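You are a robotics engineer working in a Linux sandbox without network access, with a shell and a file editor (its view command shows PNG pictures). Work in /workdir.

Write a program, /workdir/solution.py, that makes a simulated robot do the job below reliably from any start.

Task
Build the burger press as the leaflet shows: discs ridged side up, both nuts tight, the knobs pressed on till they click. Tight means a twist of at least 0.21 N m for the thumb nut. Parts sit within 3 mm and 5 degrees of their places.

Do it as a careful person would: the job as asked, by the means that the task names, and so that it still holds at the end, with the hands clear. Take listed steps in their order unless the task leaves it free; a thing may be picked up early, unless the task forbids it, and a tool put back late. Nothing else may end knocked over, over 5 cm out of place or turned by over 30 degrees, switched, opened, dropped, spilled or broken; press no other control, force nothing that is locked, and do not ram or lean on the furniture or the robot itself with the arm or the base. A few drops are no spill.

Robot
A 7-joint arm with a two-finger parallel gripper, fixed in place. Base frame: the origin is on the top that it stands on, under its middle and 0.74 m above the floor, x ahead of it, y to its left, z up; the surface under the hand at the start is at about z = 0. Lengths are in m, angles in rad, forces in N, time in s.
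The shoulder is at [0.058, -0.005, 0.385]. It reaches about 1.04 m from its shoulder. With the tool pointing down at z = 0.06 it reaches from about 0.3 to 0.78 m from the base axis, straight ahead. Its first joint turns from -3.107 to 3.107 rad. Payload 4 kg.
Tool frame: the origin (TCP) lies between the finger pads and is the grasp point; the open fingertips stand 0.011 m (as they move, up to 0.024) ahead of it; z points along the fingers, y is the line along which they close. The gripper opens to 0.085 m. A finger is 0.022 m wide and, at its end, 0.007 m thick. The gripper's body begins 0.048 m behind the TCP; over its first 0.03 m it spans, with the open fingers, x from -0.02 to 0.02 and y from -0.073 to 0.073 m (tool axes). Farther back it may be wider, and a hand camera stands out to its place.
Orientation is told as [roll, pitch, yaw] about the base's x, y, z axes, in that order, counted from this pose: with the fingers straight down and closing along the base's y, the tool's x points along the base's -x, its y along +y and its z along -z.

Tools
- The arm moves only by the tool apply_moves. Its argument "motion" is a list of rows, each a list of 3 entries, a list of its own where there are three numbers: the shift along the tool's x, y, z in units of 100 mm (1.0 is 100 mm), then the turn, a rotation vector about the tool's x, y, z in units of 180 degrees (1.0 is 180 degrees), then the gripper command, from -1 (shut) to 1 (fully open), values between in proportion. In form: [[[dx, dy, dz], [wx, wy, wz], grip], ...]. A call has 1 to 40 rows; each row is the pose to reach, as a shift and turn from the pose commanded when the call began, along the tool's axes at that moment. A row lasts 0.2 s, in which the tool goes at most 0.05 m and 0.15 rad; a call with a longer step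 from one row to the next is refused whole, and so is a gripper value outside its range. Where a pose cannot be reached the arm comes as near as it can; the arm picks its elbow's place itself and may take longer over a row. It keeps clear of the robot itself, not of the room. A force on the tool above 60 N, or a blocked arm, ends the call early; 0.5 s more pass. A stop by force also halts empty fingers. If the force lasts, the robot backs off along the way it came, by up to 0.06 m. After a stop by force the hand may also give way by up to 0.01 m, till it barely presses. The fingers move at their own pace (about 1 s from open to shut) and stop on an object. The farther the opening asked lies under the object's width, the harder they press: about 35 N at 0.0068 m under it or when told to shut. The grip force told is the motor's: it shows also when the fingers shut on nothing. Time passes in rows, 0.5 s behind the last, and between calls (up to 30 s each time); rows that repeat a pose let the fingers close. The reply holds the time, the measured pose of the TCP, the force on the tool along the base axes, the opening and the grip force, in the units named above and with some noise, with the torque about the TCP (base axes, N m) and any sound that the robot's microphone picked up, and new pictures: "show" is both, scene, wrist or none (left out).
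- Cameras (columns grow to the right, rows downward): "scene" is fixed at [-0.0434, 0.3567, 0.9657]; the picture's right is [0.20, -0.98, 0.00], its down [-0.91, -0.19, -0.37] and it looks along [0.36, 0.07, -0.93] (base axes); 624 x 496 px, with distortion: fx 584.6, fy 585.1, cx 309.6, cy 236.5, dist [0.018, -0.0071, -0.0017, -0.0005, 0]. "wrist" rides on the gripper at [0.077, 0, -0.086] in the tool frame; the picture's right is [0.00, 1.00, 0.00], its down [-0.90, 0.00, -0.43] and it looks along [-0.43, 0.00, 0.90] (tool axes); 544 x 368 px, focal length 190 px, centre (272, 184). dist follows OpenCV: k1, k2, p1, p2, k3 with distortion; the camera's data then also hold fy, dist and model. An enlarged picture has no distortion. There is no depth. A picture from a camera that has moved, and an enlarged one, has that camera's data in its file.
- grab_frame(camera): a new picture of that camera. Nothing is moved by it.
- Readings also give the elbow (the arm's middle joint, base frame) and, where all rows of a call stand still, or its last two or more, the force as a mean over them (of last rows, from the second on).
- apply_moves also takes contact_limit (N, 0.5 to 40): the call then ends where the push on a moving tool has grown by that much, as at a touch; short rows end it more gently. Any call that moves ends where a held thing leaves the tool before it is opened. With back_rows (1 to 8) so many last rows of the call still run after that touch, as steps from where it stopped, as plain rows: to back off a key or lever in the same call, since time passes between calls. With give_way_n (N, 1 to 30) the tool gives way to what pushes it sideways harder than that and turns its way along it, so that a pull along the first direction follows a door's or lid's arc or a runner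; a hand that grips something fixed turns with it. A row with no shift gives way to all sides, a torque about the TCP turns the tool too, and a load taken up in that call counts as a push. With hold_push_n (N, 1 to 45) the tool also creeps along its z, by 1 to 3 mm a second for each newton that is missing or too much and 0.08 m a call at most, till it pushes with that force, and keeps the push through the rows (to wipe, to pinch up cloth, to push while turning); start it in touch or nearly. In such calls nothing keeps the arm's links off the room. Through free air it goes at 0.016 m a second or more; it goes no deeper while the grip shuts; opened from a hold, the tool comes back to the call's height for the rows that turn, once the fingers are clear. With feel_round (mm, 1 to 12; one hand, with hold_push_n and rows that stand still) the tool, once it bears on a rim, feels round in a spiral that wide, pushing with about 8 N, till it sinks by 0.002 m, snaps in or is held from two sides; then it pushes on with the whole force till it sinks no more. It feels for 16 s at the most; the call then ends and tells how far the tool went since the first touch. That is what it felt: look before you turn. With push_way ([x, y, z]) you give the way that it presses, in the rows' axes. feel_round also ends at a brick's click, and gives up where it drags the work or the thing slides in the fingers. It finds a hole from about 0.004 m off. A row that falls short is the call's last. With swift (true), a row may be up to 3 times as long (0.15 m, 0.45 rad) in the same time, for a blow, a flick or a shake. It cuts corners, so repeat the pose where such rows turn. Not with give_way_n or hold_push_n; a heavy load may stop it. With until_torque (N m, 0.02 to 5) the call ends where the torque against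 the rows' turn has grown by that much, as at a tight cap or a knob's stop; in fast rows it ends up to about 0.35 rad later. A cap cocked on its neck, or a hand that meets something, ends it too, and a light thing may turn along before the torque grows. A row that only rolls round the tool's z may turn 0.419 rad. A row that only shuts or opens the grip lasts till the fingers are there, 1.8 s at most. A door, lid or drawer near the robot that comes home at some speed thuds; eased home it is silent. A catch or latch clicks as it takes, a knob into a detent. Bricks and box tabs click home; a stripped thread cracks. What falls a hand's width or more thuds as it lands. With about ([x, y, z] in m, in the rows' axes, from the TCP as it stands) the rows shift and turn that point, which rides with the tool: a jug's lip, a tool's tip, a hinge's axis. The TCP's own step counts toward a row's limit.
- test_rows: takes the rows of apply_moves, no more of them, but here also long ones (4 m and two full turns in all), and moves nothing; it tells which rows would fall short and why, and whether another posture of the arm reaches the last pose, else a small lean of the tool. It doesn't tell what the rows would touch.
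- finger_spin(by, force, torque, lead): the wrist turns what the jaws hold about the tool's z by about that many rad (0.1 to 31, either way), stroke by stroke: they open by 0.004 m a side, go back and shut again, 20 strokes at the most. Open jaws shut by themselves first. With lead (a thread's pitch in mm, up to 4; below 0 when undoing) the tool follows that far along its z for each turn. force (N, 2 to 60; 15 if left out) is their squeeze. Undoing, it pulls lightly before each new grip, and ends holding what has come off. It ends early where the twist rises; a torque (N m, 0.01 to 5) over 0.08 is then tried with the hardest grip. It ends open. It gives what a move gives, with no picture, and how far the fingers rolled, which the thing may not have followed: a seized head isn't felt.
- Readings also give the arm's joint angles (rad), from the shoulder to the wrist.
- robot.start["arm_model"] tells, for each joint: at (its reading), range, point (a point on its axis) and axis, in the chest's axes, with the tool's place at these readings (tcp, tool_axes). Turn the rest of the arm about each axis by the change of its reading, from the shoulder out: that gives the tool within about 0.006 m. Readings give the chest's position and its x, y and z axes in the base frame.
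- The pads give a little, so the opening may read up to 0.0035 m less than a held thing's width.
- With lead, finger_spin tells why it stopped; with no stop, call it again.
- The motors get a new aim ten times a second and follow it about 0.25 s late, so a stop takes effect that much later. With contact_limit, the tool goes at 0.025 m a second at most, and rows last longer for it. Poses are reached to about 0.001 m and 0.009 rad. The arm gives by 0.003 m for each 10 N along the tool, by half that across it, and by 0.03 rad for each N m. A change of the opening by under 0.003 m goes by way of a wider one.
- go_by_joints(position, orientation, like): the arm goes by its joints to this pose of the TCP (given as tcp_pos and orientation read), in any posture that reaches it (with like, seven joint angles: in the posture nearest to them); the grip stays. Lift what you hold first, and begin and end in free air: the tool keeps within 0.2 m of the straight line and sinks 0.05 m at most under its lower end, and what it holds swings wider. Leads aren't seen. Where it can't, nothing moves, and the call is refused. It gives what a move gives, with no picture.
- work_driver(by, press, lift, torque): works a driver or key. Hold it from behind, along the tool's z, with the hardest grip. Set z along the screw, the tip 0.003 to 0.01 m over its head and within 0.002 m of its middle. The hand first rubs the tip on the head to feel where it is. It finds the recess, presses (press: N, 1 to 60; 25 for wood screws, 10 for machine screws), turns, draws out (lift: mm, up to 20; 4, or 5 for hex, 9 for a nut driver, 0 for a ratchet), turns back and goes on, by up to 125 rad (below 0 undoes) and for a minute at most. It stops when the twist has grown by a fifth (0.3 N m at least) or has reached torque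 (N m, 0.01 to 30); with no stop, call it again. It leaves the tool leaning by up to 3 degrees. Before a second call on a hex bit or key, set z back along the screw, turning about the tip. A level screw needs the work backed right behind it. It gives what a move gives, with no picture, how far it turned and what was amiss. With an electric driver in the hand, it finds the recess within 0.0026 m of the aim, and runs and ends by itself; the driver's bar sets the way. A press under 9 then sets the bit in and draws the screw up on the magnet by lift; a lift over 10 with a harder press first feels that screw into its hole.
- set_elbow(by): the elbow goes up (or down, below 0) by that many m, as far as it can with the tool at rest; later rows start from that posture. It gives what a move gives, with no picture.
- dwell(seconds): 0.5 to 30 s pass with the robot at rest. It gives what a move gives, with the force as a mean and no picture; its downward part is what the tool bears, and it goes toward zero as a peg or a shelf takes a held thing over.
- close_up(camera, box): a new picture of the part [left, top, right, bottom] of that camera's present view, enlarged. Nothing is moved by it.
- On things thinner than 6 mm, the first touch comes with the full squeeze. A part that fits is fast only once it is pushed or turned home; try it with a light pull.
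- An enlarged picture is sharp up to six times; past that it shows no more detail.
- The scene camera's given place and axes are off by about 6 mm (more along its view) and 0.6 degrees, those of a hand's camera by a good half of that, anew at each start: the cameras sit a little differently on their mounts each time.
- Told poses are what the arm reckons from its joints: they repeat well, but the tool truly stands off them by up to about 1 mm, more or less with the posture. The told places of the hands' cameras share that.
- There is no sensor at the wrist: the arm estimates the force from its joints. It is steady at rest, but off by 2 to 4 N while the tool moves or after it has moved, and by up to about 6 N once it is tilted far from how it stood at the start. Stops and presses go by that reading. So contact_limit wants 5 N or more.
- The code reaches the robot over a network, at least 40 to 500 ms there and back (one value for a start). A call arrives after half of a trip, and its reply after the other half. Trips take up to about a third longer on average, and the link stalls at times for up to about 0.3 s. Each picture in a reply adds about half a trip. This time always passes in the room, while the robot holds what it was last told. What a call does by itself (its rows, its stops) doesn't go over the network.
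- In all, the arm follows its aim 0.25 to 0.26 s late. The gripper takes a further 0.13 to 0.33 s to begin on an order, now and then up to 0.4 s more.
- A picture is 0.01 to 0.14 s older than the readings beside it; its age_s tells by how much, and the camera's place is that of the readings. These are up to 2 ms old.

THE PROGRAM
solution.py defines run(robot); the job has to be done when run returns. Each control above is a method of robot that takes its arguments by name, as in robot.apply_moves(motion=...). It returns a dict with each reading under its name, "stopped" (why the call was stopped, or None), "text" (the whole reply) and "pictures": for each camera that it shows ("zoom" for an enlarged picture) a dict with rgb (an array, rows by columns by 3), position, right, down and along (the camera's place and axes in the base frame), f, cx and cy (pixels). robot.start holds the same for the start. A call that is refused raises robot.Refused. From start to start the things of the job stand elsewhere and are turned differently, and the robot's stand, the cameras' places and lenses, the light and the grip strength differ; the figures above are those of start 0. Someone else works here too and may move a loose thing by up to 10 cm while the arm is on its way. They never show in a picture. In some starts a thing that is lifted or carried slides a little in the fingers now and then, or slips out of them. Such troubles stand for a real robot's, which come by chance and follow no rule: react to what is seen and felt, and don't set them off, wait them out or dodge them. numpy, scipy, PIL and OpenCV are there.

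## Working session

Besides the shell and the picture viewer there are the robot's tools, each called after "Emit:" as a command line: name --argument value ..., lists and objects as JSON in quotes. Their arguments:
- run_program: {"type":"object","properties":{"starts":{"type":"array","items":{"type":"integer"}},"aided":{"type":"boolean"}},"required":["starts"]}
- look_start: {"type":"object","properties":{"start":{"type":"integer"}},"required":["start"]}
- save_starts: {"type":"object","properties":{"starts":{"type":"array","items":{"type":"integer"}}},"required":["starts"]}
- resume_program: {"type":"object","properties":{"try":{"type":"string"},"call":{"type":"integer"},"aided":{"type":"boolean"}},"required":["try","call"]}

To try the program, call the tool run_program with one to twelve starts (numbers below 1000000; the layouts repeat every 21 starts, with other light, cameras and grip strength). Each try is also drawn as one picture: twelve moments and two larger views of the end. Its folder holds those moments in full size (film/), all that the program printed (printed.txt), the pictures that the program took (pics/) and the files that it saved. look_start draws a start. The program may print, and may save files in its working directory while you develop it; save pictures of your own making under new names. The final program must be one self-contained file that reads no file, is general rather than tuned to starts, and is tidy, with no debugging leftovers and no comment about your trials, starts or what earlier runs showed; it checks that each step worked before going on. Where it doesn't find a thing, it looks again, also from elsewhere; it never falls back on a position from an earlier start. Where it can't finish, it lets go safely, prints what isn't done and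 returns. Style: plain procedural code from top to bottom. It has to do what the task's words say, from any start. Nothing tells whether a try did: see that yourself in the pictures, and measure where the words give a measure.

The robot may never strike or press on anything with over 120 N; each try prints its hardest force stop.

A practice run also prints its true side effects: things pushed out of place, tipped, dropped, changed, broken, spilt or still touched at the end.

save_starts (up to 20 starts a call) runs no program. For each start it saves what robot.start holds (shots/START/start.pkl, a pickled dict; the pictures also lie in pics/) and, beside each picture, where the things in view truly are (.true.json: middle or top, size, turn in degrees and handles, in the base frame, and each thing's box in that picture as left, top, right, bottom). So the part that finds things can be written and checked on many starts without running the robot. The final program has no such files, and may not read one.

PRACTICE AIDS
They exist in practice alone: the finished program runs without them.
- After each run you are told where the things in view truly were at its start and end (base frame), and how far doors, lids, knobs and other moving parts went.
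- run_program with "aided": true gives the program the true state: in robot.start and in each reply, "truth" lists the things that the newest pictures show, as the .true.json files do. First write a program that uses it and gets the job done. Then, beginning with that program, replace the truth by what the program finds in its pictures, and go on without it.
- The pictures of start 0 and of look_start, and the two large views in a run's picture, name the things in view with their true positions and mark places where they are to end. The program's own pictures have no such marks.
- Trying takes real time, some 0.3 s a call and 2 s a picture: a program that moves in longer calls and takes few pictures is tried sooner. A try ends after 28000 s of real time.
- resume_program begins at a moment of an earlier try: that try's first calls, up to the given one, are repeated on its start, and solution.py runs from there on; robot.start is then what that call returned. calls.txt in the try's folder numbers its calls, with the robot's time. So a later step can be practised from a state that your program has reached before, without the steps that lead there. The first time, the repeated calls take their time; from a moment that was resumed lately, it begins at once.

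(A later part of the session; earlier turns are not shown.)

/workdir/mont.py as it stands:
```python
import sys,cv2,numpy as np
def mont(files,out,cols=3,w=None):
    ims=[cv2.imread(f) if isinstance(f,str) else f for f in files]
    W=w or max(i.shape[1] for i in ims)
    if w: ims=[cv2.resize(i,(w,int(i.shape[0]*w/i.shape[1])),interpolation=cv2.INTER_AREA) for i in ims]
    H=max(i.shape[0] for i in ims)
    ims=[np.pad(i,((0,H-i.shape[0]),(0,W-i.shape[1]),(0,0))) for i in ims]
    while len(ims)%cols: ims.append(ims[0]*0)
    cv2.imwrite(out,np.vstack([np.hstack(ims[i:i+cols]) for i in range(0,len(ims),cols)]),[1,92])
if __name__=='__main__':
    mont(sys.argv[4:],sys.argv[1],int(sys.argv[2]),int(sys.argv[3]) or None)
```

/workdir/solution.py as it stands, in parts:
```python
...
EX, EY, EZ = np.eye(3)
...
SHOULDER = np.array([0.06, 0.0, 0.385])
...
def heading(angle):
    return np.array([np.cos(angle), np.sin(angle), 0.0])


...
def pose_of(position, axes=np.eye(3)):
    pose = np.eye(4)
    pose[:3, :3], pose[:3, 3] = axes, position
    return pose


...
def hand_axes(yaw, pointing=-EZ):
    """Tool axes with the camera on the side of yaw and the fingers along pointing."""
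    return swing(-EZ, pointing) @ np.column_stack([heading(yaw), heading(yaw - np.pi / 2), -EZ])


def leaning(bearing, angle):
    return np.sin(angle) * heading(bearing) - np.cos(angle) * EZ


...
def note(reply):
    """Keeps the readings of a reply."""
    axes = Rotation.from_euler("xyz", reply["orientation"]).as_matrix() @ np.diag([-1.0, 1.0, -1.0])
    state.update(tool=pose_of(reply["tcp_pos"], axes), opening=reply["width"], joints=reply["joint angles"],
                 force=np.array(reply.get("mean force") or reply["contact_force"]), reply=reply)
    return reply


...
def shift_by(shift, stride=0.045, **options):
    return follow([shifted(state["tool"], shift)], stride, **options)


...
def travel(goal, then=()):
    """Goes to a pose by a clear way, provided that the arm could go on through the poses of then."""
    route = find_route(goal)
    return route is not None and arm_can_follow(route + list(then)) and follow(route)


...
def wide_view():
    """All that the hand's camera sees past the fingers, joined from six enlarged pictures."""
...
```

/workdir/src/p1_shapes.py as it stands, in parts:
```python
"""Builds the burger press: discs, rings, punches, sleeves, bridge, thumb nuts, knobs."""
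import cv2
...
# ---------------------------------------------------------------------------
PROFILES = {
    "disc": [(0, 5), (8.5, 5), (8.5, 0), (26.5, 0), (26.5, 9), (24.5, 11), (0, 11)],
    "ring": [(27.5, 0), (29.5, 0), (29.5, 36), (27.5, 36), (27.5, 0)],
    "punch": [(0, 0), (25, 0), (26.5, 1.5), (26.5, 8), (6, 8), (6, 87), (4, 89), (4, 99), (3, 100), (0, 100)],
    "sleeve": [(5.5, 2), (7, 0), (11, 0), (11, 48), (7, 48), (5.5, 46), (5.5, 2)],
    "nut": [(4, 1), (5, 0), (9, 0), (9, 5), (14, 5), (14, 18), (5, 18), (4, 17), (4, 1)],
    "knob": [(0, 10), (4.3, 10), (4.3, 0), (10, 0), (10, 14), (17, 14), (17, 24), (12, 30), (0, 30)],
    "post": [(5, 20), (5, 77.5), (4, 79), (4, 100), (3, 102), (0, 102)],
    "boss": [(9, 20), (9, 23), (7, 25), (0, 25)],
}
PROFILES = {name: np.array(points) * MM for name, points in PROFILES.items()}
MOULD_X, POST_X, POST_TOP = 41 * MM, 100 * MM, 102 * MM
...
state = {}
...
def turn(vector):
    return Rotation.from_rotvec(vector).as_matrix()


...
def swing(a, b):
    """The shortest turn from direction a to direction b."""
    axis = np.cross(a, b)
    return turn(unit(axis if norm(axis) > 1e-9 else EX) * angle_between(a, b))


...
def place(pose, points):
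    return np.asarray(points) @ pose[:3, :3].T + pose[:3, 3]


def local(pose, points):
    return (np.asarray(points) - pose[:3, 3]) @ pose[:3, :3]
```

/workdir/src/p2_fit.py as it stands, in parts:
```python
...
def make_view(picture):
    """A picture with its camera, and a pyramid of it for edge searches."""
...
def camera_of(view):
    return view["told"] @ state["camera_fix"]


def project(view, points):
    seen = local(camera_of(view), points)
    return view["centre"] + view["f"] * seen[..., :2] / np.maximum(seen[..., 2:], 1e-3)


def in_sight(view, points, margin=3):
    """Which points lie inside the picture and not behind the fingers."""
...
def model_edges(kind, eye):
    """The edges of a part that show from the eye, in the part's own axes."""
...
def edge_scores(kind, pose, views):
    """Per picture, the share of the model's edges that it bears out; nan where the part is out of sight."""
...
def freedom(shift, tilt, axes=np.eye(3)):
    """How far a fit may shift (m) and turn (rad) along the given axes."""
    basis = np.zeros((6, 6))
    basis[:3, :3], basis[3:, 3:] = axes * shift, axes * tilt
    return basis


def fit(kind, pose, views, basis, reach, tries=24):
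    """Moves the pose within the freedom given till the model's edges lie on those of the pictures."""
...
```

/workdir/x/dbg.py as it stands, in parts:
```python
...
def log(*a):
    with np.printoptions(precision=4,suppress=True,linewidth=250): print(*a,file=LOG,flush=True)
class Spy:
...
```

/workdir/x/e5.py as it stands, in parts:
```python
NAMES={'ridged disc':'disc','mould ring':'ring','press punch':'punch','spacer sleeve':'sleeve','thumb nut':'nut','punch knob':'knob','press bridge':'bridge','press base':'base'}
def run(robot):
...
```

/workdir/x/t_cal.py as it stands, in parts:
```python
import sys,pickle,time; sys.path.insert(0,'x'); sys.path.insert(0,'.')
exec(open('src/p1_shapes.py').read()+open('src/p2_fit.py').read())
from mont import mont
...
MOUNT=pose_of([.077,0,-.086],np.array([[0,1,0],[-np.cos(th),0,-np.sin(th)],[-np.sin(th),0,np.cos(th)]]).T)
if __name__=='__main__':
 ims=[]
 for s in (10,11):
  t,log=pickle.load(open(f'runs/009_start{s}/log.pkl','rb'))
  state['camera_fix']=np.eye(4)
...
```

```bash
cd /workdir && cat > x/off.py <<'E'
import sys,pickle,time,glob,os,json; sys.path.insert(0,'.')
exec(''.join(open(f).read() for f in sorted(glob.glob('src/p*.py'))))
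from mont import mont
np.set_printoptions(precision=3,suppress=True,linewidth=200)
NAMES={'ridged disc':'disc','mould ring':'ring','press punch':'punch','spacer sleeve':'sleeve','thumb nut':'nut','punch knob':'knob','press bridge':'bridge','press base':'base'}
state.update(camera_fix=np.eye(4),room=[],things=[],held=None,opening=.085)
def folder(s): return [f for f in glob.glob(f'runs/01[012]_start{s}')][0]
def lv(d,i):
    m=pickle.load(open(f'{d}/w{i:03d}.pkl','rb')); rgb=cv2.imread(f'{d}/w{i:03d}.png')[:,:,::-1]
    T=m['told']; v=make_view(dict(rgb=rgb,right=T[:3,0],down=T[:3,1],along=T[:3,2],position=T[:3,3],f=m['f'],cx=m['centre'][0]+.5,cy=m['centre'][1]+.5))
    for k in m:
        if k not in v or k=='opening': v[k]=m[k]
    return v
def load(s):
    d=folder(s); return (d,)+pickle.load(open(d+'/log.pkl','rb'))
def draw(v,kind,pose,size=300,pad=1.3,ctr=None,half=None,dots=True,text=None):
    e=model_edges(kind,local(pose,camera_of(v)[:3,3])); P=place(pose,e[:,:3]); u=project(v,P)
    c=(u.max(0)+u.min(0))/2 if ctr is None else project(v,ctr); h=half or max(np.ptp(u,axis=0).max()/2*pad,12); k=size/2/h
    M=np.array([[k,0,size/2-k*c[0]],[0,k,size/2-k*c[1]]])
    im=cv2.warpAffine(v['rgb'][:,:,::-1],M,(size,size),flags=cv2.INTER_CUBIC)
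    if dots:
      for p in u[in_sight(v,P)]@M[:,:2].T+M[:,2]: cv2.circle(im,(int(p[0]*16),int(p[1]*16)),10,(255,0,255),-1,cv2.LINE_AA,4)
    if text: cv2.putText(im,text,(2,12),0,.42,(0,0,0),3,cv2.LINE_AA); cv2.putText(im,text,(2,12),0,.42,(255,255,255),1,cv2.LINE_AA)
    return im
E
python3 - <<'E'
exec(open('x/off.py').read())
d,wide,T,out=load(18)
print(wide,[(k,v) for k,t,v in out])
print([t for t in T if t['name']=='thumb nut'][0])
print([t for t in T if t['name']=='press bridge'][0])
mont([f'{d}/w{i:03d}.png' for i in wide],'v/a.jpg',2,950)
E
grep -n "18" survey.txt | head -3; head -30 survey.txt
```

```text
[0, 1, 2, 3] [('sleeve', [4, 5]), ('knob', [6, 7]), ('bridge', [8, 9]), ('nut', [10, 11]), ('nut', [12, 13]), ('sleeve', [14, 15]), ('punch', [16, 17]), ('disc', [18, 19]), ('punch', [20, 21]), ('base', [22, 23, 24]), ('ring', [25, 26]), ('disc', [27, 28]), ('ring', [29, 30])]
{'name': 'thumb nut', 'centre': [0.181, -0.099, 0.017], 'size': [0.029, 0.029, 0.018], 'yaw': -85.0, 'tilt': 0, 'foot_top_z': [0.008, 0.026]}
{'name': 'press bridge', 'centre': [0.28, -0.317, 0.021], 'size': [0.232, 0.034, 0.012], 'yaw': 24.0, 'tilt': 8, 'foot_top_z': [0.0, 0.043]}
2:  mould ring         [0.373, 0.524, 0.018] r=0.64 sz=[0.059, 0.059, 0.036] yaw=-67.0 tilt=0 z=[0.0, 0.036] sw 
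3:  mould ring         [0.397, 0.636, 0.018] r=0.75 sz=[0.059, 0.059, 0.036] yaw=-10.0 tilt=0 z=[0.0, 0.036] sw 
5:  press bridge       [0.387, 0.22, 0.024] r=0.45 sz=[0.232, 0.034, 0.012] yaw=-90.0 tilt=0 z=[0.018, 0.03] sw 
== 0 [0.4586, 0.1031, 0.2488] [0.0, -0.002, 0.003] cam [-0.0434  0.3567  0.9657] [ 0.3644  0.0746 -0.9283] 584.6 (496, 624, 3) [-0.0001, -0.0, 0.3848] 190.2
  mould ring         [0.373, 0.524, 0.018] r=0.64 sz=[0.059, 0.059, 0.036] yaw=-67.0 tilt=0 z=[0.0, 0.036] sw 
  mould ring         [0.397, 0.636, 0.018] r=0.75 sz=[0.059, 0.059, 0.036] yaw=-10.0 tilt=0 z=[0.0, 0.036] sw 
  press base         [0.252, 0.51, 0.051] r=0.57 sz=[0.24, 0.1, 0.102] yaw=-90.0 tilt=0 z=[0.0, 0.102] sw 
  press bridge       [0.387, 0.22, 0.024] r=0.45 sz=[0.232, 0.034, 0.012] yaw=-90.0 tilt=0 z=[0.018, 0.03] sw 
  press parts board  [0.297, 0.22, 0.009] r=0.37 sz=[0.26, 0.26, 0.018] yaw=-90.0 tilt=0 z=[0.0, 0.018] sw 
  press punch        [0.317, 0.818, 0.058] r=0.88 sz=[0.053, 0.053, 0.1] yaw=97.0 tilt=0 z=[0.008, 0.108] sw 
  press punch        [0.381, 0.71, 0.058] r=0.81 sz=[0.053, 0.053, 0.1] yaw=179.0 tilt=0 z=[0.008, 0.108] sw 
  punch knob         [0.25, 0.107, 0.023] r=0.27 sz=[0.034, 0.034, 0.03] yaw=-134.0 tilt=0 z=[0.008, 0.038] sw 
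  punch knob         [0.54, 0.252, 0.015] r=0.60 sz=[0.034, 0.034, 0.03] yaw=-142.0 tilt=0 z=[0.0, 0.03] sw 
  ridged disc        [0.129, 0.633, 0.006] r=0.65 sz=[0.053, 0.053, 0.012] yaw=-141.0 tilt=0 z=[0.0, 0.012] sw 
  ridged disc        [0.138, 0.538, 0.006] r=0.56 sz=[0.053, 0.053, 0.012] yaw=-7.0 tilt=0 z=[0.0, 0.012] sw 
  spacer sleeve      [0.302, 0.093, 0.032] r=0.32 sz=[0.022, 0.022, 0.048] yaw=139.0 tilt=0 z=[0.008, 0.056] sw 
  spacer sleeve      [0.366, 0.448, 0.024] r=0.58 sz=[0.022, 0.022, 0.048] yaw=72.0 tilt=0 z=[0.0, 0.048] sw 
  thumb nut          [0.239, 0.343, 0.017] r=0.42 sz=[0.029, 0.029, 0.018] yaw=70.0 tilt=0 z=[0.008, 0.026] sw 
  thumb nut          [0.342, 0.225, 0.017] r=0.41 sz=[0.029, 0.029, 0.018] yaw=-179.0 tilt=0 z=[0.008, 0.026] sw 
== 1 [0.4659, 0.2796, 0.3538] [-0.003, 0.002, -0.002] cam [ 0.3927 -0.399   1.0187] [ 0.0562  0.3765 -0.9247] 533.8 (496, 624, 3) [-0.0002, -0.0001, 0.3848] 190.2
  mould ring         [0.286, 0.015, 0.023] r=0.29 sz=[0.059, 0.059, 0.036] yaw=175.0 tilt=11 z=[-0.002, 0.049] sw 
  mould ring         [0.303, 0.124, 0.026] r=0.33 sz=[0.059, 0.059, 0.036] yaw=-45.0 tilt=0 z=[0.008, 0.044] sw 
  press base         [0.449, -0.036, 0.051] r=0.45 sz=[0.24, 0.1, 0.102] yaw=-124.0 tilt=0 z=[0.0, 0.102] sw 
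  press bridge       [0.701, -0.132, 0.021] r=0.71 sz=[0.232, 0.034, 0.012] yaw=-131.0 tilt=25 z=[0.008, 0.033] sw 
  press leaflet      [0.634, 0.167, 0.133] r=0.66 sz=[0.42, 0.193, 0.265] yaw=-45.0 tilt=0 z=[0.0, 0.265] sw 
  press punch        [0.24, 0.302, 0.054] r=0.39 sz=[0.053, 0.053, 0.1] yaw=43.0 tilt=10 z=[0.0, 0.108] sw 
  press punch        [0.301, 0.244, 0.058] r=0.39 sz=[0.053, 0.053, 0.1] yaw=-163.0 tilt=0 z=[0.008, 0.108] sw 
  pump stand         [0.422, 0.387, 0.05] r=0.57 sz=[0.14, 0.2, 0.1] yaw=-45.0 tilt=0 z=[0.0, 0.1] sw 
  punch knob         [0.419, -0.248, 0.015] r=0.49 sz=[0.034, 0.034, 0.03] yaw=24.0 tilt=0 z=[0.0, 0.03] sw 
  punch knob         [0.646, -0.385, 0.023] r=0.75 sz=[0.034, 0.034, 0.03] yaw=92.0 tilt=0 z=[0.008, 0.038] sw 
  ridged disc        [0.222, -0.068, 0.006] r=0.23 sz=[0.053, 0.053, 0.012] yaw=3.0 tilt=0 z=[0.0, 0.012] sw 
  ridged disc        [0.441, 0.136, 0.006] r=0.46 sz=[0.053, 0.053, 0.012] yaw=15.0 tilt=0 z=[0.0, 0.012] sw 
  spacer sleeve      [0.337, -0.151, 0.024] r=0.37 sz=[0.022, 0.022, 0.048] yaw=-176.0 tilt=0 z=[0.0, 0.048] sw 
```

View /workdir/v/a.jpg

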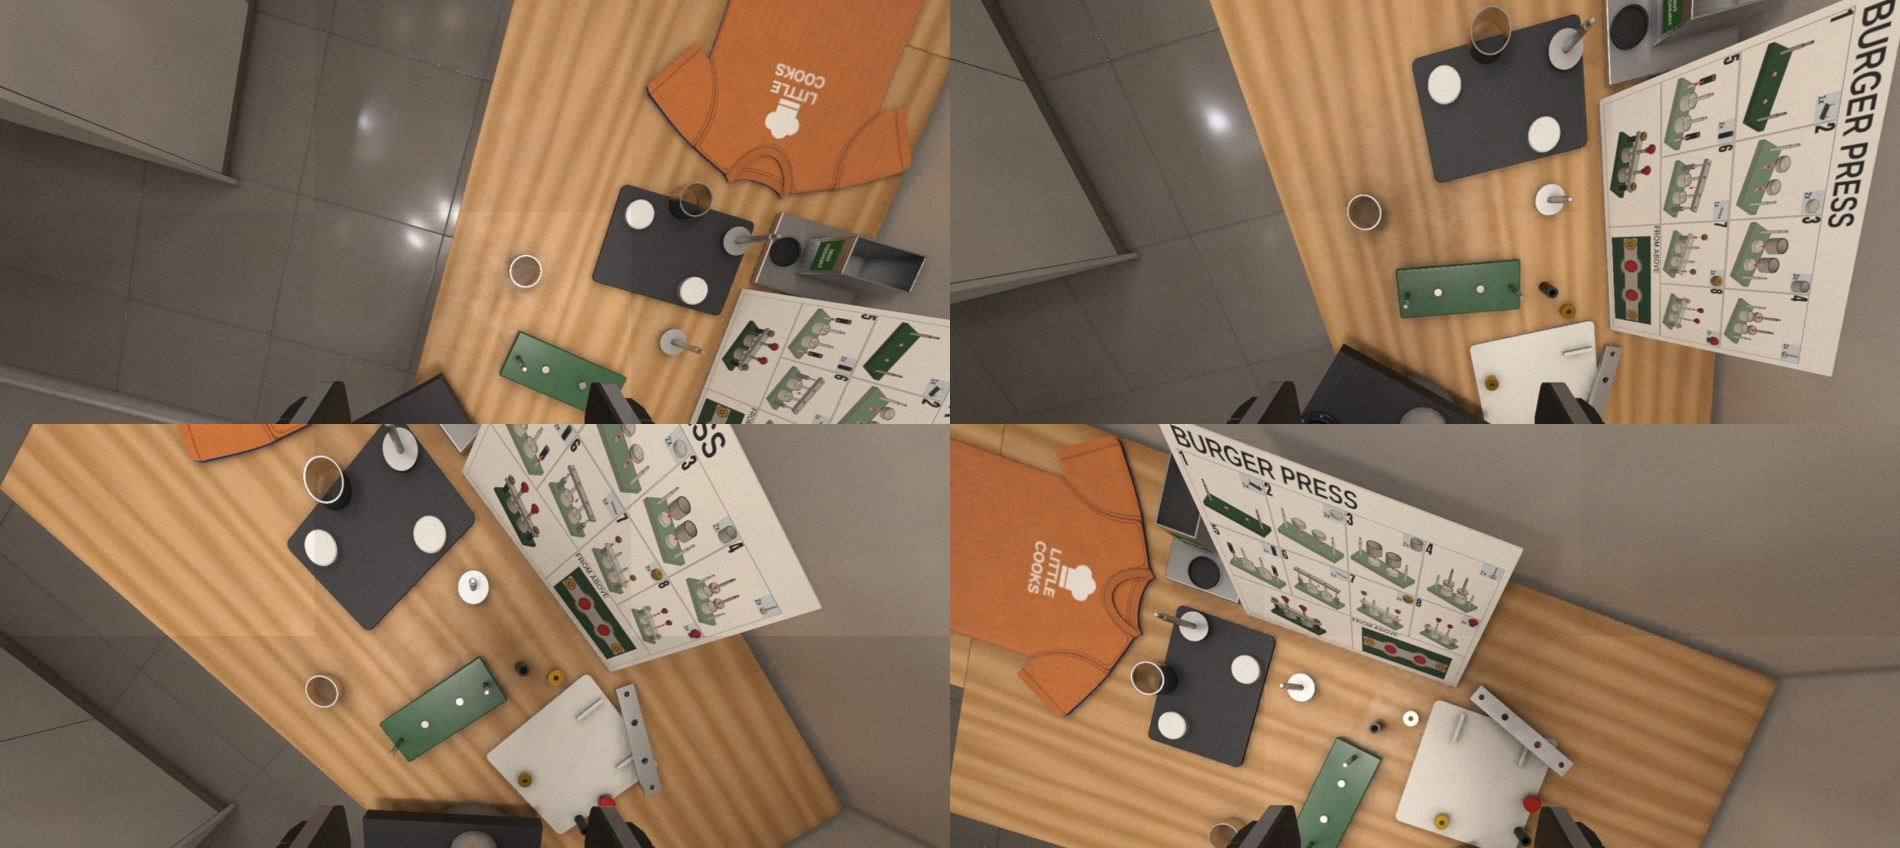

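```bash
cd /workdir && awk '/^== /{s=$2} /^  /{n[s]++; k=$1" "$2; c[s,k]++} END{for(s=0;s<21;s++){printf "%d:",s; split("mould ring,press punch,punch knob,ridged disc,spacer sleeve,thumb nut",a,","); for(i=1;i<=6;i++) printf " %d",c[s,a[i]]; printf " %d\n",c[s,"press bridge"]}}' survey.txt | grep -v ": 2 2 2 2 2 2 1"; awk '/^== /{s=$2} s==18' survey.txt | cut -c1-150
python3 - <<'E'
exec(open('x/off.py').read())
for s in range(21):
    d,wide,T,out=load(s)
    from collections import Counter
    c=Counter(k for k,t,v in out)
    print(s,wide,{k:n for k,n in c.items() if n!=(1 if k in('base','bridge') else 2)},[k for k,t,v in out if len(v)<2])
E
```

```text
9: 2 1 2 2 2 2 1
18: 2 2 1 2 2 2 1
20: 1 1 2 2 2 2 1
== 18 [0.3327, 0.3169, 0.3475] [0.0, 0.0, 0.002] cam [0.3542 0.3471 1.1437] [ 0.0282 -0.2097 -0.9774] 424.5 (496, 624, 3) [0.0001, 0.0001, 0.3848] 190
  mould ring         [0.347, 0.3, 0.018] r=0.46 sz=[0.059, 0.059, 0.036] yaw=-57.0 tilt=0 z=[0.0, 0.036] sw 
  mould ring         [0.672, 0.261, 0.026] r=0.72 sz=[0.059, 0.059, 0.036] yaw=145.0 tilt=0 z=[0.008, 0.044] sw 
  press base         [0.316, 0.076, 0.051] r=0.33 sz=[0.24, 0.1, 0.102] yaw=-53.0 tilt=0 z=[0.0, 0.102] sw 
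  press bridge       [0.28, -0.317, 0.021] r=0.42 sz=[0.232, 0.034, 0.012] yaw=24.0 tilt=8 z=[0.0, 0.043] sw 
  press punch        [0.541, 0.029, 0.05] r=0.54 sz=[0.053, 0.053, 0.1] yaw=-85.0 tilt=0 z=[0.0, 0.1] sw 
  press punch        [0.725, 0.15, 0.058] r=0.74 sz=[0.053, 0.053, 0.1] yaw=-82.0 tilt=0 z=[0.008, 0.108] sw 
  punch knob         [0.139, -0.277, 0.023] r=0.31 sz=[0.034, 0.034, 0.03] yaw=77.0 tilt=0 z=[0.008, 0.038] sw 
  ridged disc        [0.586, 0.286, 0.014] r=0.65 sz=[0.053, 0.053, 0.012] yaw=-135.0 tilt=0 z=[0.008, 0.02] sw 
  ridged disc        [0.615, 0.105, 0.014] r=0.62 sz=[0.053, 0.053, 0.012] yaw=-22.0 tilt=0 z=[0.008, 0.02] sw 
  spacer sleeve      [0.088, -0.232, 0.032] r=0.25 sz=[0.022, 0.022, 0.048] yaw=-139.0 tilt=0 z=[0.008, 0.056] sw 
  spacer sleeve      [0.408, -0.069, 0.024] r=0.41 sz=[0.022, 0.022, 0.048] yaw=135.0 tilt=0 z=[0.0, 0.048] sw 
  thumb nut          [0.181, -0.099, 0.017] r=0.21 sz=[0.029, 0.029, 0.018] yaw=-85.0 tilt=0 z=[0.008, 0.026] sw 
  thumb nut          [0.394, -0.135, 0.009] r=0.42 sz=[0.029, 0.029, 0.018] yaw=35.0 tilt=0 z=[0.0, 0.018] sw 
0 [0, 1, 2] {} []
1 [0, 1, 2, 3] {} []
2 [0, 1, 2, 3] {} []
3 [0, 1, 2, 3] {} []
4 [0, 1, 2, 3] {} []
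5 [0, 1, 2, 3] {} []
6 [0, 1, 2] {} []
7 [0, 1, 2, 3] {} []
8 [0, 1, 2, 3] {} []
9 [0, 1, 2, 3] {} []
10 [0, 1, 2, 3] {} []
11 [0, 1, 2, 3] {} []
12 [0, 1, 2, 3] {} []
13 [0, 1, 2, 3] {} []
14 [0, 1, 2, 3] {} []
15 [0, 1, 2, 3] {} []
16 [0, 1] {} []
17 [0, 1, 2] {} []
18 [0, 1, 2, 3] {'knob': 1} []
19 [0, 1, 2, 3] {} []
20 [0, 1, 2, 3] {} []
```

```bash
cd /workdir && for s in 0 6 16 17; do echo == $s; d=$(ls -d runs/01[12]_start$s); grep -n -B2 "overview False" $d/log.txt | cut -c1-330; done; python3 mont.py v/a.jpg 2 900 shots/18/pics/*scene*.png runs/012_start18/film/$(ls runs/012_start18/film | sed -n 4p); ls runs/012_start18/film; ls shots/18/pics
```

```text
== 0
7-overview True
8-[26] test 6: the arm would meet the robot's body; short by 0.015 m and 0.052 rad; no clear posture reaches the last pose from here; it does with the tool turned by [-0.052, 0.244, 0.07] rad about the base axes)
9:overview False
== 6
7-overview True
8-[26] test 7: the arm would meet the robot's body; short by 0.009 m and 0.035 rad; no clear posture reaches the last pose from here; it does with the tool turned by [-0.017, 0.244, 0.07] rad about the base axes)
9:overview False
== 16
1-[1] apply_ 5  t=1.8 p=[0.5437,-0.002,0.4001] o=[0.0,-0.004,0.0] F=[0.5,-0.3,-1.2] T=[-0.09,-0.04,-0.1] w=0.0853 g=0.0 q=[-0.6,0.7,-1.1,1.3,0.6,1.5,2.7]
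2-[2] test would fall short: row 22, 23, 24, 25 (row 22: joint 6, 7 at its end (1 is at the shoulder); short by 0.006 m and 2.705 rad; another posture of the arm reaches the last pose)
3:overview False
4-[3] test would fall short: row 22 (row 22: joint 6, 7 at its end (1 is at the shoulder); short by 0.005 m and 2.409 rad; another posture of the arm reaches the last pose)
5:overview False
== 17
7-overview True
8-[26] test  7: the arm would meet the robot's body; short by 0.025 m and 0.07 rad; no clear posture reaches the last pose from here; it does with the tool turned by [-0.035, 0.244, 0.07] rad about the base axes)
9:overview False
00_0s.png
01_11s.png
02_22s.png
03_29s.png
04_40s.png
05_52s.png
06_63s.png
07_74s.png
08_89s.png
09_94s.png
10_107s.png
11_119s.png
000_scene.json
000_scene.png
000_scene.true.json
000_wrist.json
000_wrist.png
000_wrist.true.json
```

View /workdir/v/a.jpg

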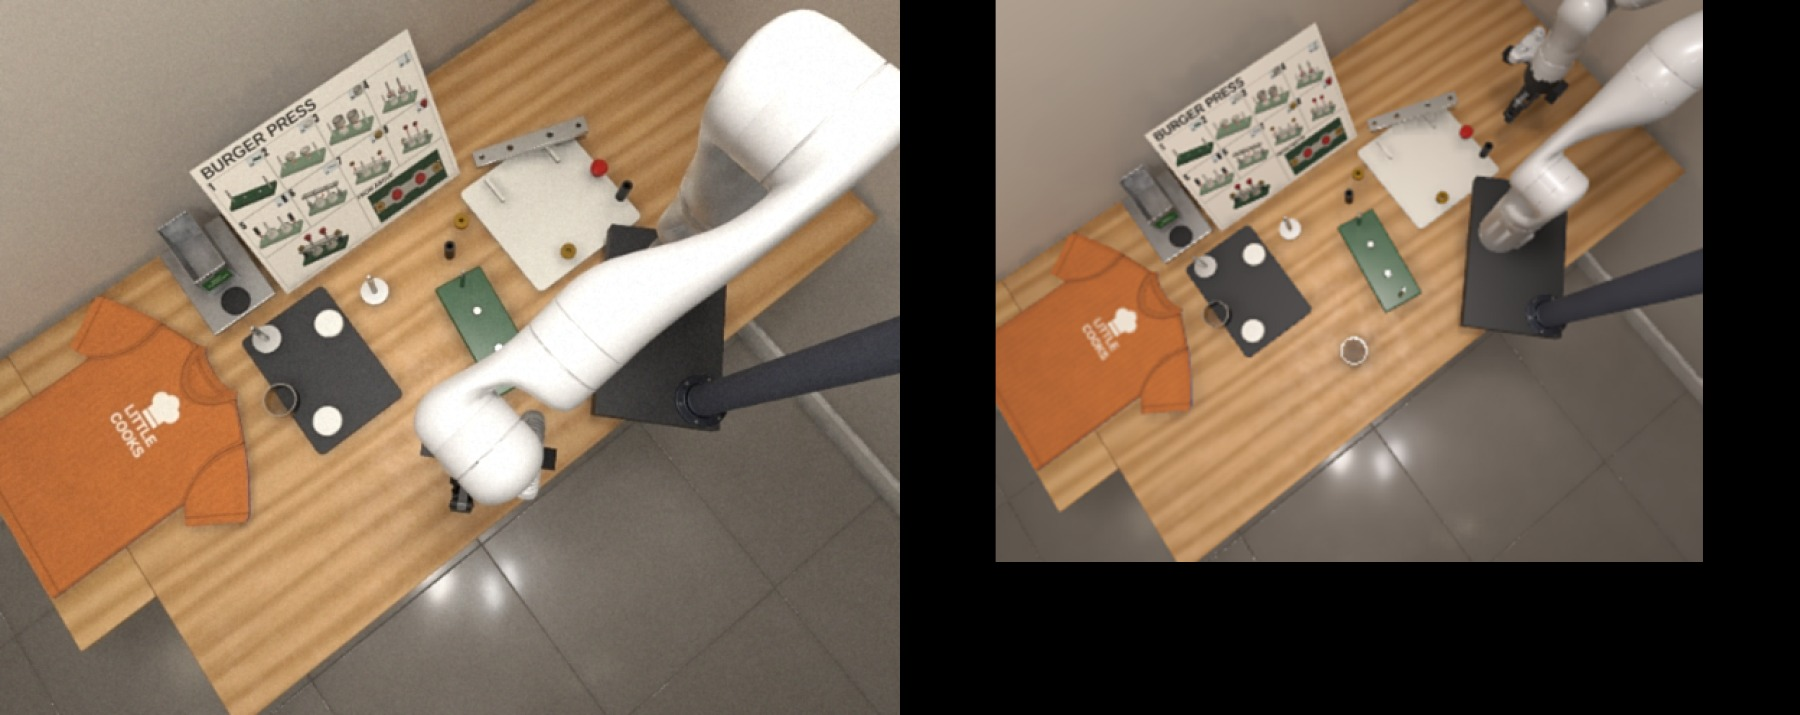

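```bash
cd /workdir && cat > x/e6.py <<'E'
def run(robot):
    robot=Spy(robot)
    state.update(robot=robot,camera_fix=np.eye(4),room=[],things=[],held=None,grip=1.0)
    note(robot.start)
    shift_by(EZ*(0.4-state['tool'][2,3]))
    for b,out,h,lean in ((0.7,0.3,0.16,-0.45),(0.0,0.25,0.16,-0.45),(-0.8,0.28,0.12,-0.45),(-1.4,0.3,0.1,-0.45)):
        position = SHOULDER * [1, 1, 0] + out * heading(b) + h * EZ
        shift_by(EZ*0.08)
        ok=travel(pose_of(position, hand_axes(b, leaning(b, lean)))); print(ok)
        if ok: wide_view()
    print([t['centre'] for t in robot.truth.values() if 'knob' in t['name']])
E
cat src/p[123]*.py x/dbg.py x/e6.py > solution.py
```

```text
(no output)
```

Emit:
run_program --starts '[18]' --aided true

```text
start 18: the program ran to its end; ended at 32 s after 37 calls; force stops 0; side effects: none; picture: runs/013_start18/film.png
truly, at the start (base frame, m): press base middle [0.316, 0.076, 0.051], turned -53.0 degrees; ridged disc middle [0.586, 0.286, 0.014], turned -135.0 degrees; mould ring middle [0.672, 0.261, 0.026], turned 145.0 degrees; press punch middle [0.725, 0.15, 0.058], turned -82.0 degrees; spacer sleeve middle [0.088, -0.232, 0.032], turned -139.0 degrees; ridged disc middle [0.615, 0.105, 0.014], turned -22.0 degrees; mould ring middle [0.347, 0.3, 0.018], turned -57.0 degrees; press punch middle [0.541, 0.029, 0.05], turned -85.0 degrees; spacer sleeve middle [0.408, -0.069, 0.024], turned 135.0 degrees; press bridge middle [0.28, -0.317, 0.021], turned 24.0 degrees; thumb nut middle [0.181, -0.099, 0.017], turned -85.0 degrees; thumb nut middle [0.394, -0.135, 0.009], turned 35.0 degrees; punch knob middle [0.139, -0.277, 0.023], turned 77.0 degrees
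truly, at the end (base frame, m): press base middle [0.316, 0.076, 0.051], turned -53.0 degrees; ridged disc middle [0.586, 0.286, 0.014], turned -135.0 degrees; mould ring middle [0.672, 0.261, 0.026], turned 145.0 degrees; press punch middle [0.725, 0.15, 0.058], turned -82.0 degrees; spacer sleeve middle [0.088, -0.232, 0.032], turned -139.0 degrees; ridged disc middle [0.615, 0.105, 0.014], turned -22.0 degrees; mould ring middle [0.347, 0.3, 0.018], turned -57.0 degrees; press punch middle [0.541, 0.029, 0.05], turned -85.0 degrees; spacer sleeve middle [0.408, -0.069, 0.024], turned 135.0 degrees; press bridge middle [0.28, -0.317, 0.021], turned 24.0 degrees; thumb nut middle [0.181, -0.099, 0.017], turned -85.0 degrees; punch knob middle [-0.029, -0.184, 0.015], turned -87.0 degrees; thumb nut middle [0.394, -0.135, 0.009], turned 35.0 degrees; punch knob middle [0.139, -0.277, 0.023], turned 77.0 degrees; press parts board middle [0.224, -0.196, 0.009], turned -135.0 degrees
True
True
True
True
[[0.139, -0.277, 0.023], [-0.029, -0.184, 0.015]]
```

```bash
cd /workdir && python3 mont.py v/a.jpg 2 950 runs/013_start18/w00?.png
```

```text
(no output)
```

View /workdir/v/a.jpg

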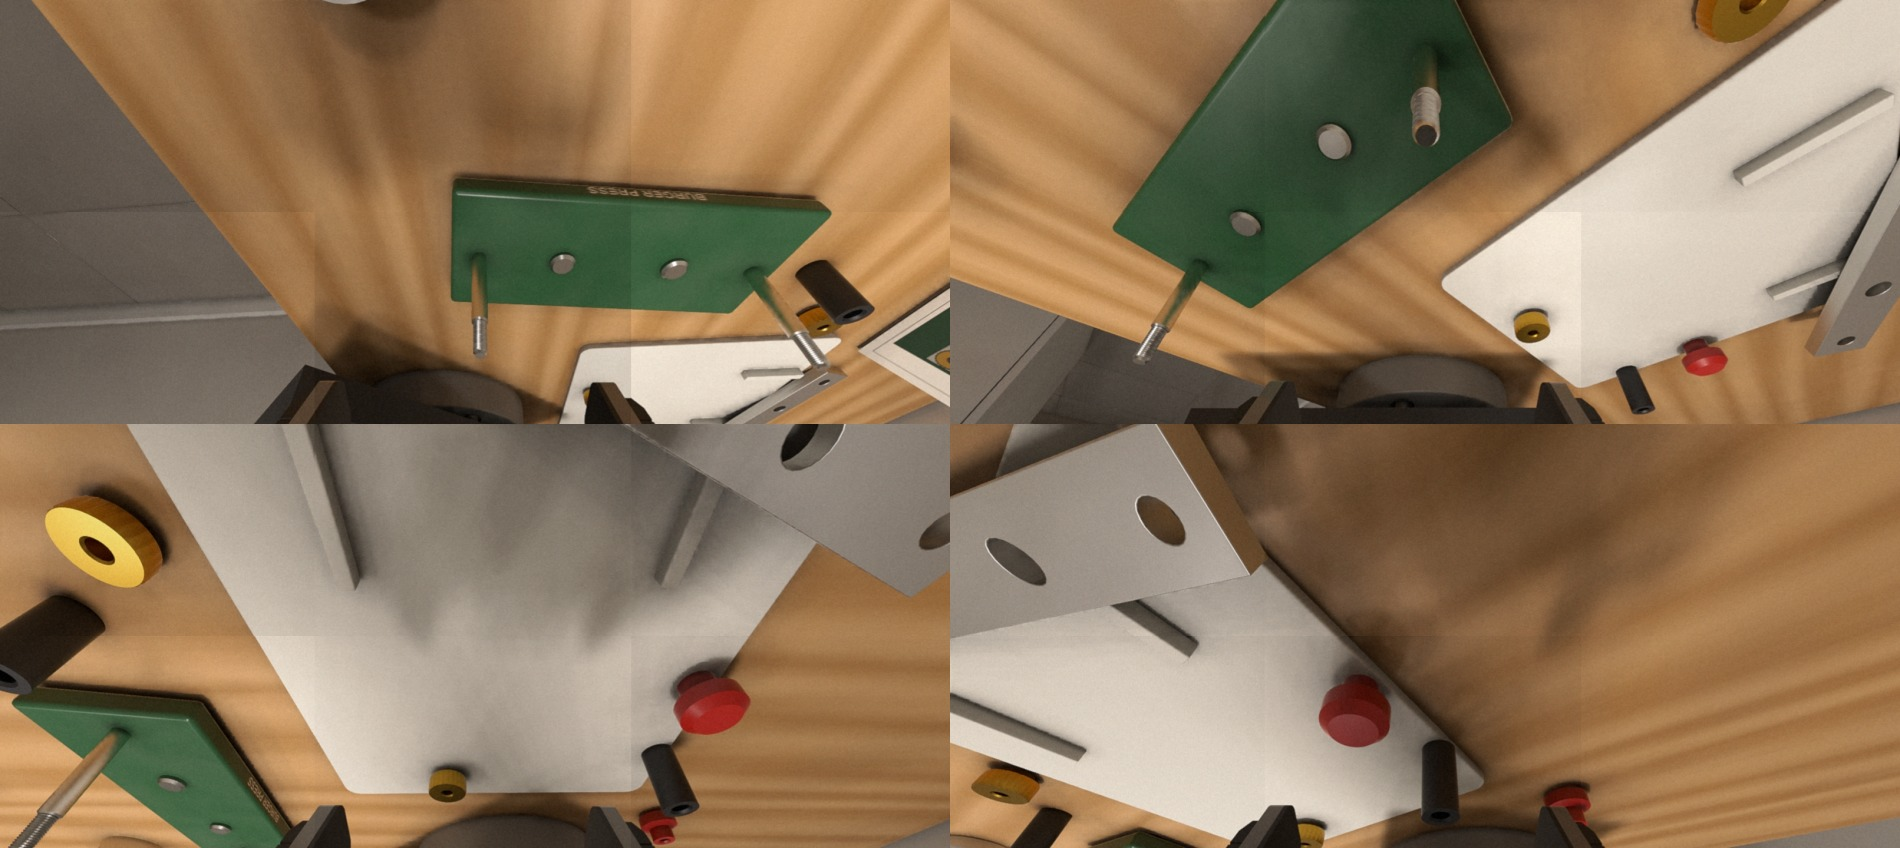

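```bash
cd /workdir
python3 - <<'E'
exec(open('x/off.py').read())
ims=[]
for s,kinds in ((2,('knob','nut')),(9,('knob','nut')),(16,('sleeve','disc')),(4,('punch','ring'))):
    d,wide,T,out=load(s)
    for k,t,ids in out:
        if k in kinds:
            for i in ids[:2]:
                v=lv(d,i); c=np.array(t['centre']); z=local(camera_of(v),c)[2]
                ims.append(draw(v,k,pose_of(c),240,ctr=c,half=(max(t['size'])*.6+.006)*v['f']/z,dots=False,text=f'{s} {i}'))
mont(ims,'v/a.jpg',8)
print(v['rgb'].shape,v['f'])
E
```

```text
(368, 544, 3) 760.8
```

View /workdir/v/a.jpg

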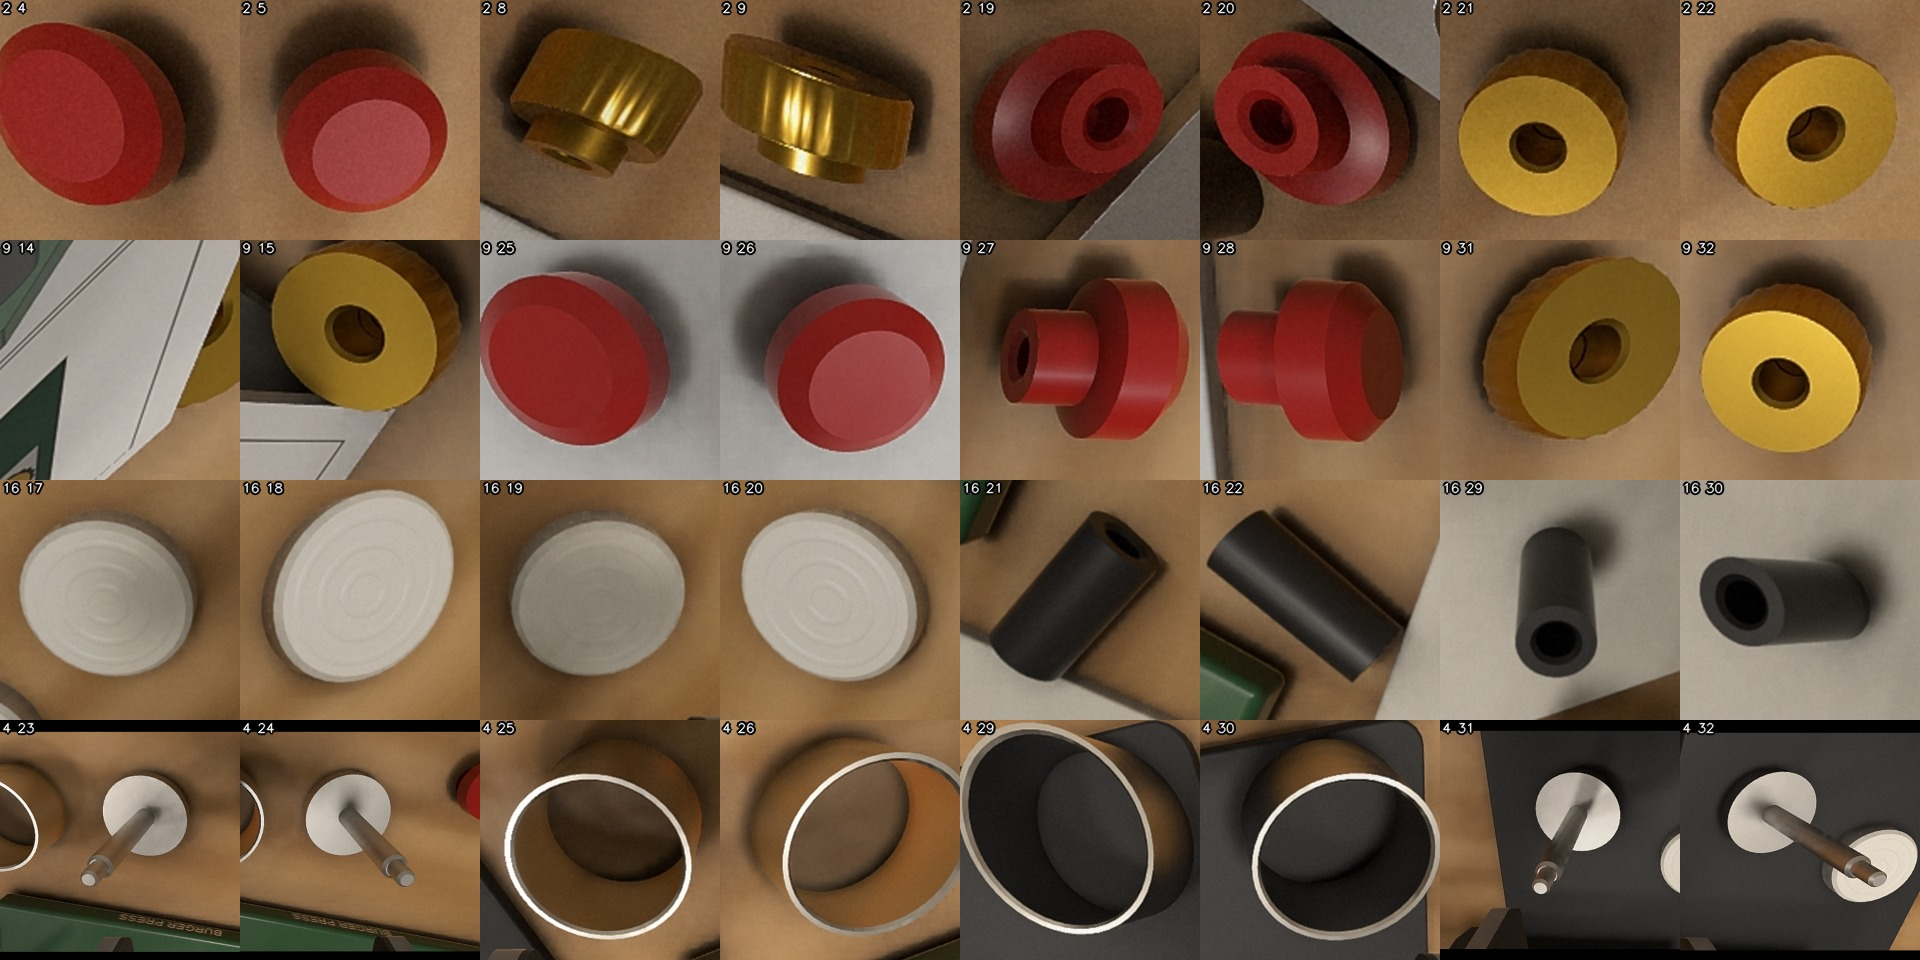

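```bash
cd /workdir && python3 - <<'E'
import re
s=open('src/p1_shapes.py').read()
a=s.index('PROFILES = {\n'); b=s.index('PROFILES = {name')
s=s[:a]+'''PROFILES = {
    "disc": [(0, 5), (9.5, 5), (9.5, 0), (26.5, 0), (26.5, 9), (24.5, 11), (0, 11)],
    "ring": [(27.5, 0), (29.5, 0), (29.5, 36), (27.5, 36), (27.5, 0)],
    "punch": [(0, 0), (25, 0), (26.5, 1.5), (26.5, 8), (6, 8), (6, 86.5), (5, 88), (4, 88), (4, 99), (3, 100), (0, 100)],
    "sleeve": [(5.4, 1), (6.4, 0), (10.2, 0), (10.2, 48), (6.4, 48), (5.4, 47), (5.4, 1)],
    "nut": [(4.2, 1), (5.2, 0), (8.5, 0), (8.5, 6), (14, 6), (14, 18), (5.2, 18), (4.2, 17), (4.2, 1)],
    "knob": [(0, 12), (4.3, 12), (4.3, 1.2), (5.5, 0), (10, 0), (10, 14), (12.5, 14), (17, 18), (17, 26), (12, 30), (0, 30)],
    "post": [(5, 20), (5, 77.5), (4, 79), (4, 100), (3, 102), (0, 102)],
    "boss": [(9, 20), (9, 23), (7, 25), (0, 25)],
}
'''+s[b:]
open('src/p1_shapes.py','w').write(s)
E
cat > x/t_init.py <<'E'
# per start: rough camera fix from truth, then poses of all parts -> x/cache/init{s}.pkl
exec(open('x/off.py').read())
from multiprocessing import Pool
def at_middle(kind,c,axis):
    R=swing(EZ,axis); return pose_of(c-R[:,2]*PROFILES[kind][:,1].max()/2,R)
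def one(s):
    d,wide,T,out=load(s); state['camera_fix']=np.eye(4); obs=[]; items=[]
    for k,t,ids in out:
        V=[lv(d,i) for i in ids]; c=np.array(t['centre'])
        V=[v for v in V if any(u['name']==t['name'] and u['centre']==t['centre'] for u in v['truth'])]
        items.append((k,t,V))
        if k in PROFILES and t['tilt']==0:
            for v in V:
                P=fit(k,at_middle(k,c,EZ),[v],freedom(.004,0),.009); q=edge_scores(k,P,[v])[0]
                top=EZ*(.008 if k=='punch' else PROFILES[k][:,1].max())
                if q>.45: obs.append((v,place(at_middle(k,c,EZ),top),project(v,place(P,top))))
    def res(x):
        state['camera_fix']=pose_of(x[:3],turn(x[3:]))
        return np.concatenate([(project(v,X)-u)/v['f']*230 for v,X,u in obs])
    o=least_squares(res,np.zeros(6),loss='soft_l1',f_scale=.5,x_scale=1e-3); res(o.x); got=[]
    for k,t,V in items:
        if len(V)<2: continue
        c=np.array(t['centre']); tl=np.radians(t['tilt']); Y=turn(EZ*np.radians(t['yaw']))
        if k=='base': H=[pose_of(c*[1,1,0],Y)]
        elif k=='bridge': H=[pose_of(c,Y@turn(heading(a)*tl))@pose_of(-EZ*.006) for a in np.arange(8 if tl else 1)*np.pi/4]
        else: H=[at_middle(k,c,-leaning(a,tl)) for a in np.arange(16 if t['tilt']%180 else 1)*np.pi/8]
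        F=[fit(k,h,V,freedom(.001,.1*np.sin(tl)+.005),.003,8) for h in H]; Q=[np.nanmean(edge_scores(k,f,V)) for f in F]
        got.append((k,t,[v['id'] for v in V],F[np.argmax(Q)],max(Q)))
    pickle.dump((state['camera_fix'],got),open(f'x/cache/init{s}.pkl','wb'))
    return f"{s} {len(obs)} {np.median(np.abs(o.fun)):.2f} {np.round(o.x*1e3,1)} "+' '.join(f'{k[:2]}{q*100:.0f}' for k,t,i,P,q in got)
if __name__=='__main__':
    for l in Pool(2).map(one,range(21)): print(l)
E
mkdir -p x/cache; export OMP_NUM_THREADS=1 OPENBLAS_NUM_THREADS=1; time python3 x/t_init.py 2>&1 | tail -30
```

```text
0 22 0.42 [ 3.8  0.6 -1.  -9.7  2.7 -2.2] di69 di69 pu47 ba53 nu41 ri63 ri61 sl39 nu39 br64 kn58 kn55 sl39
1 18 0.22 [ 0.7  2.3  7.4  1.3 -9.9 -4. ] sl42 kn58 kn55 sl40 nu42 nu40 di69 br76 ba49 ri65 di67 ri71 pu36 pu45
2 20 0.46 [0.9 1.  3.2 8.4 5.  5.3] kn56 ri58 nu45 di74 sl39 br75 ba58 kn42 nu40 sl38 di70 ri63 pu43 pu44
3 19 0.37 [ 2.6 -1.1 -6.3  8.9  0.1 -3.3] nu43 nu37 kn33 br77 kn53 sl38 ba49 pu49 sl39 pu46 ri67 ri52 di69 di50
4 24 0.41 [-2.1  3.   1.6 11.7 -6.4  1.2] nu33 kn59 sl36 br88 di61 sl40 ba49 nu38 kn49 pu45 ri64 di69 ri71 pu42
5 22 0.32 [-2.5  4.1 -4.6 18.2 -1.2  4.5] nu45 nu40 br68 sl38 kn56 ba54 kn58 ri59 sl36 pu47 di74 ri64 pu50 di76
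6 22 0.25 [-0.7  1.   2.2  1.3  7.2  5.7] ri72 pu47 ri71 pu49 di78 br83 nu43 kn48 sl36 ba60 kn48 di76 sl40 nu38
7 24 0.29 [-0.2  1.4 -1.7  4.3  0.3  1.7] pu50 pu48 di65 ri61 sl37 ri71 ba50 br80 sl38 nu40 kn54 nu36 di69 kn55
8 22 0.37 [-0.3  1.5 -1.8  4.  -3.  -1.6] ri69 di51 di61 pu46 ri49 ba56 pu51 sl42 kn59 nu41 kn57 sl39 nu42 br83
9 18 0.32 [ 1.   0.8  4.   6.8 -4.1 -0.5] pu50 ri60 pu47 ri64 di75 ba53 br75 sl42 sl39 kn59 kn42 di74 nu40
10 22 0.40 [ 1.4 -1.4 -8.6 -7.1 -9.8  5.3] br84 kn54 kn53 pu47 nu35 sl48 di76 ri70 pu43 nu37 di54 ri57 sl39 ba54
11 23 0.26 [-2.   2.4  0.4 -2.6 11.9 -8.4] di69 di73 ri68 ri64 pu39 pu40 ba55 br78 sl38 kn48 kn55 nu38 sl40 nu39
12 20 0.36 [-0.5 -0.4 -5.2  3.2  4.1 -4.5] ri73 pu43 di52 pu47 ri66 di72 br74 nu41 ba48 nu40 sl39 kn41 sl36
13 22 0.32 [-0.4  1.5  7.2  3.2  4.6  1.9] nu39 br83 kn54 nu53 sl37 kn56 di73 ba50 pu49 pu44 ri68 sl42 ri65 di75
14 17 0.39 [ 4.9  2.1  1.   1.9 -5.   6.1] kn53 sl40 nu35 nu45 kn54 sl41 br73 ba48 ri59 ri64 di64 pu40 pu42 di71
15 19 0.38 [-5.8  5.1 -1.5  2.9 -1.1  4.4] sl38 kn54 nu41 di66 br63 di66 sl41 kn47 ba44 nu40 ri71 pu45 pu47 ri53
16 22 0.46 [ 2.6 -0.3  0.9 -4.4 -3.5  5.6] ri63 nu37 kn46 pu41 pu44 ba47 ri54 di67 di53 sl52 kn42 nu37 br70 sl37
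17 16 0.32 [-3.5  3.4  0.4  7.8  9.5  4.7] di73 pu46 ri72 ri62 di57 pu47 nu36 br68 sl50 ba54 kn48 nu40 sl37 kn57
18 22 0.46 [ 4.3  0.2  2.7  7.8 -3.4 -4.5] sl37 kn51 br83 nu44 nu36 sl39 pu48 di70 pu41 ba44 ri51 di78 ri57
19 19 0.36 [ 4.9 -2.1 -1.7 -2.2 -1.2  4. ] sl35 kn55 br72 nu21 nu35 kn52 sl40 ri70 pu48 ri62 pu40 ba47 di52 di53
20 22 0.29 [ 3.5 -3.  -6.8 -1.6 -2.6 -1.1] pu46 ri64 ri60 di63 di66 sl37 ba57 pu52 nu40 br89 kn60 kn40 nu40 sl38
real	0m17.758s
user	0m28.150s
sys	0m1.001s
```

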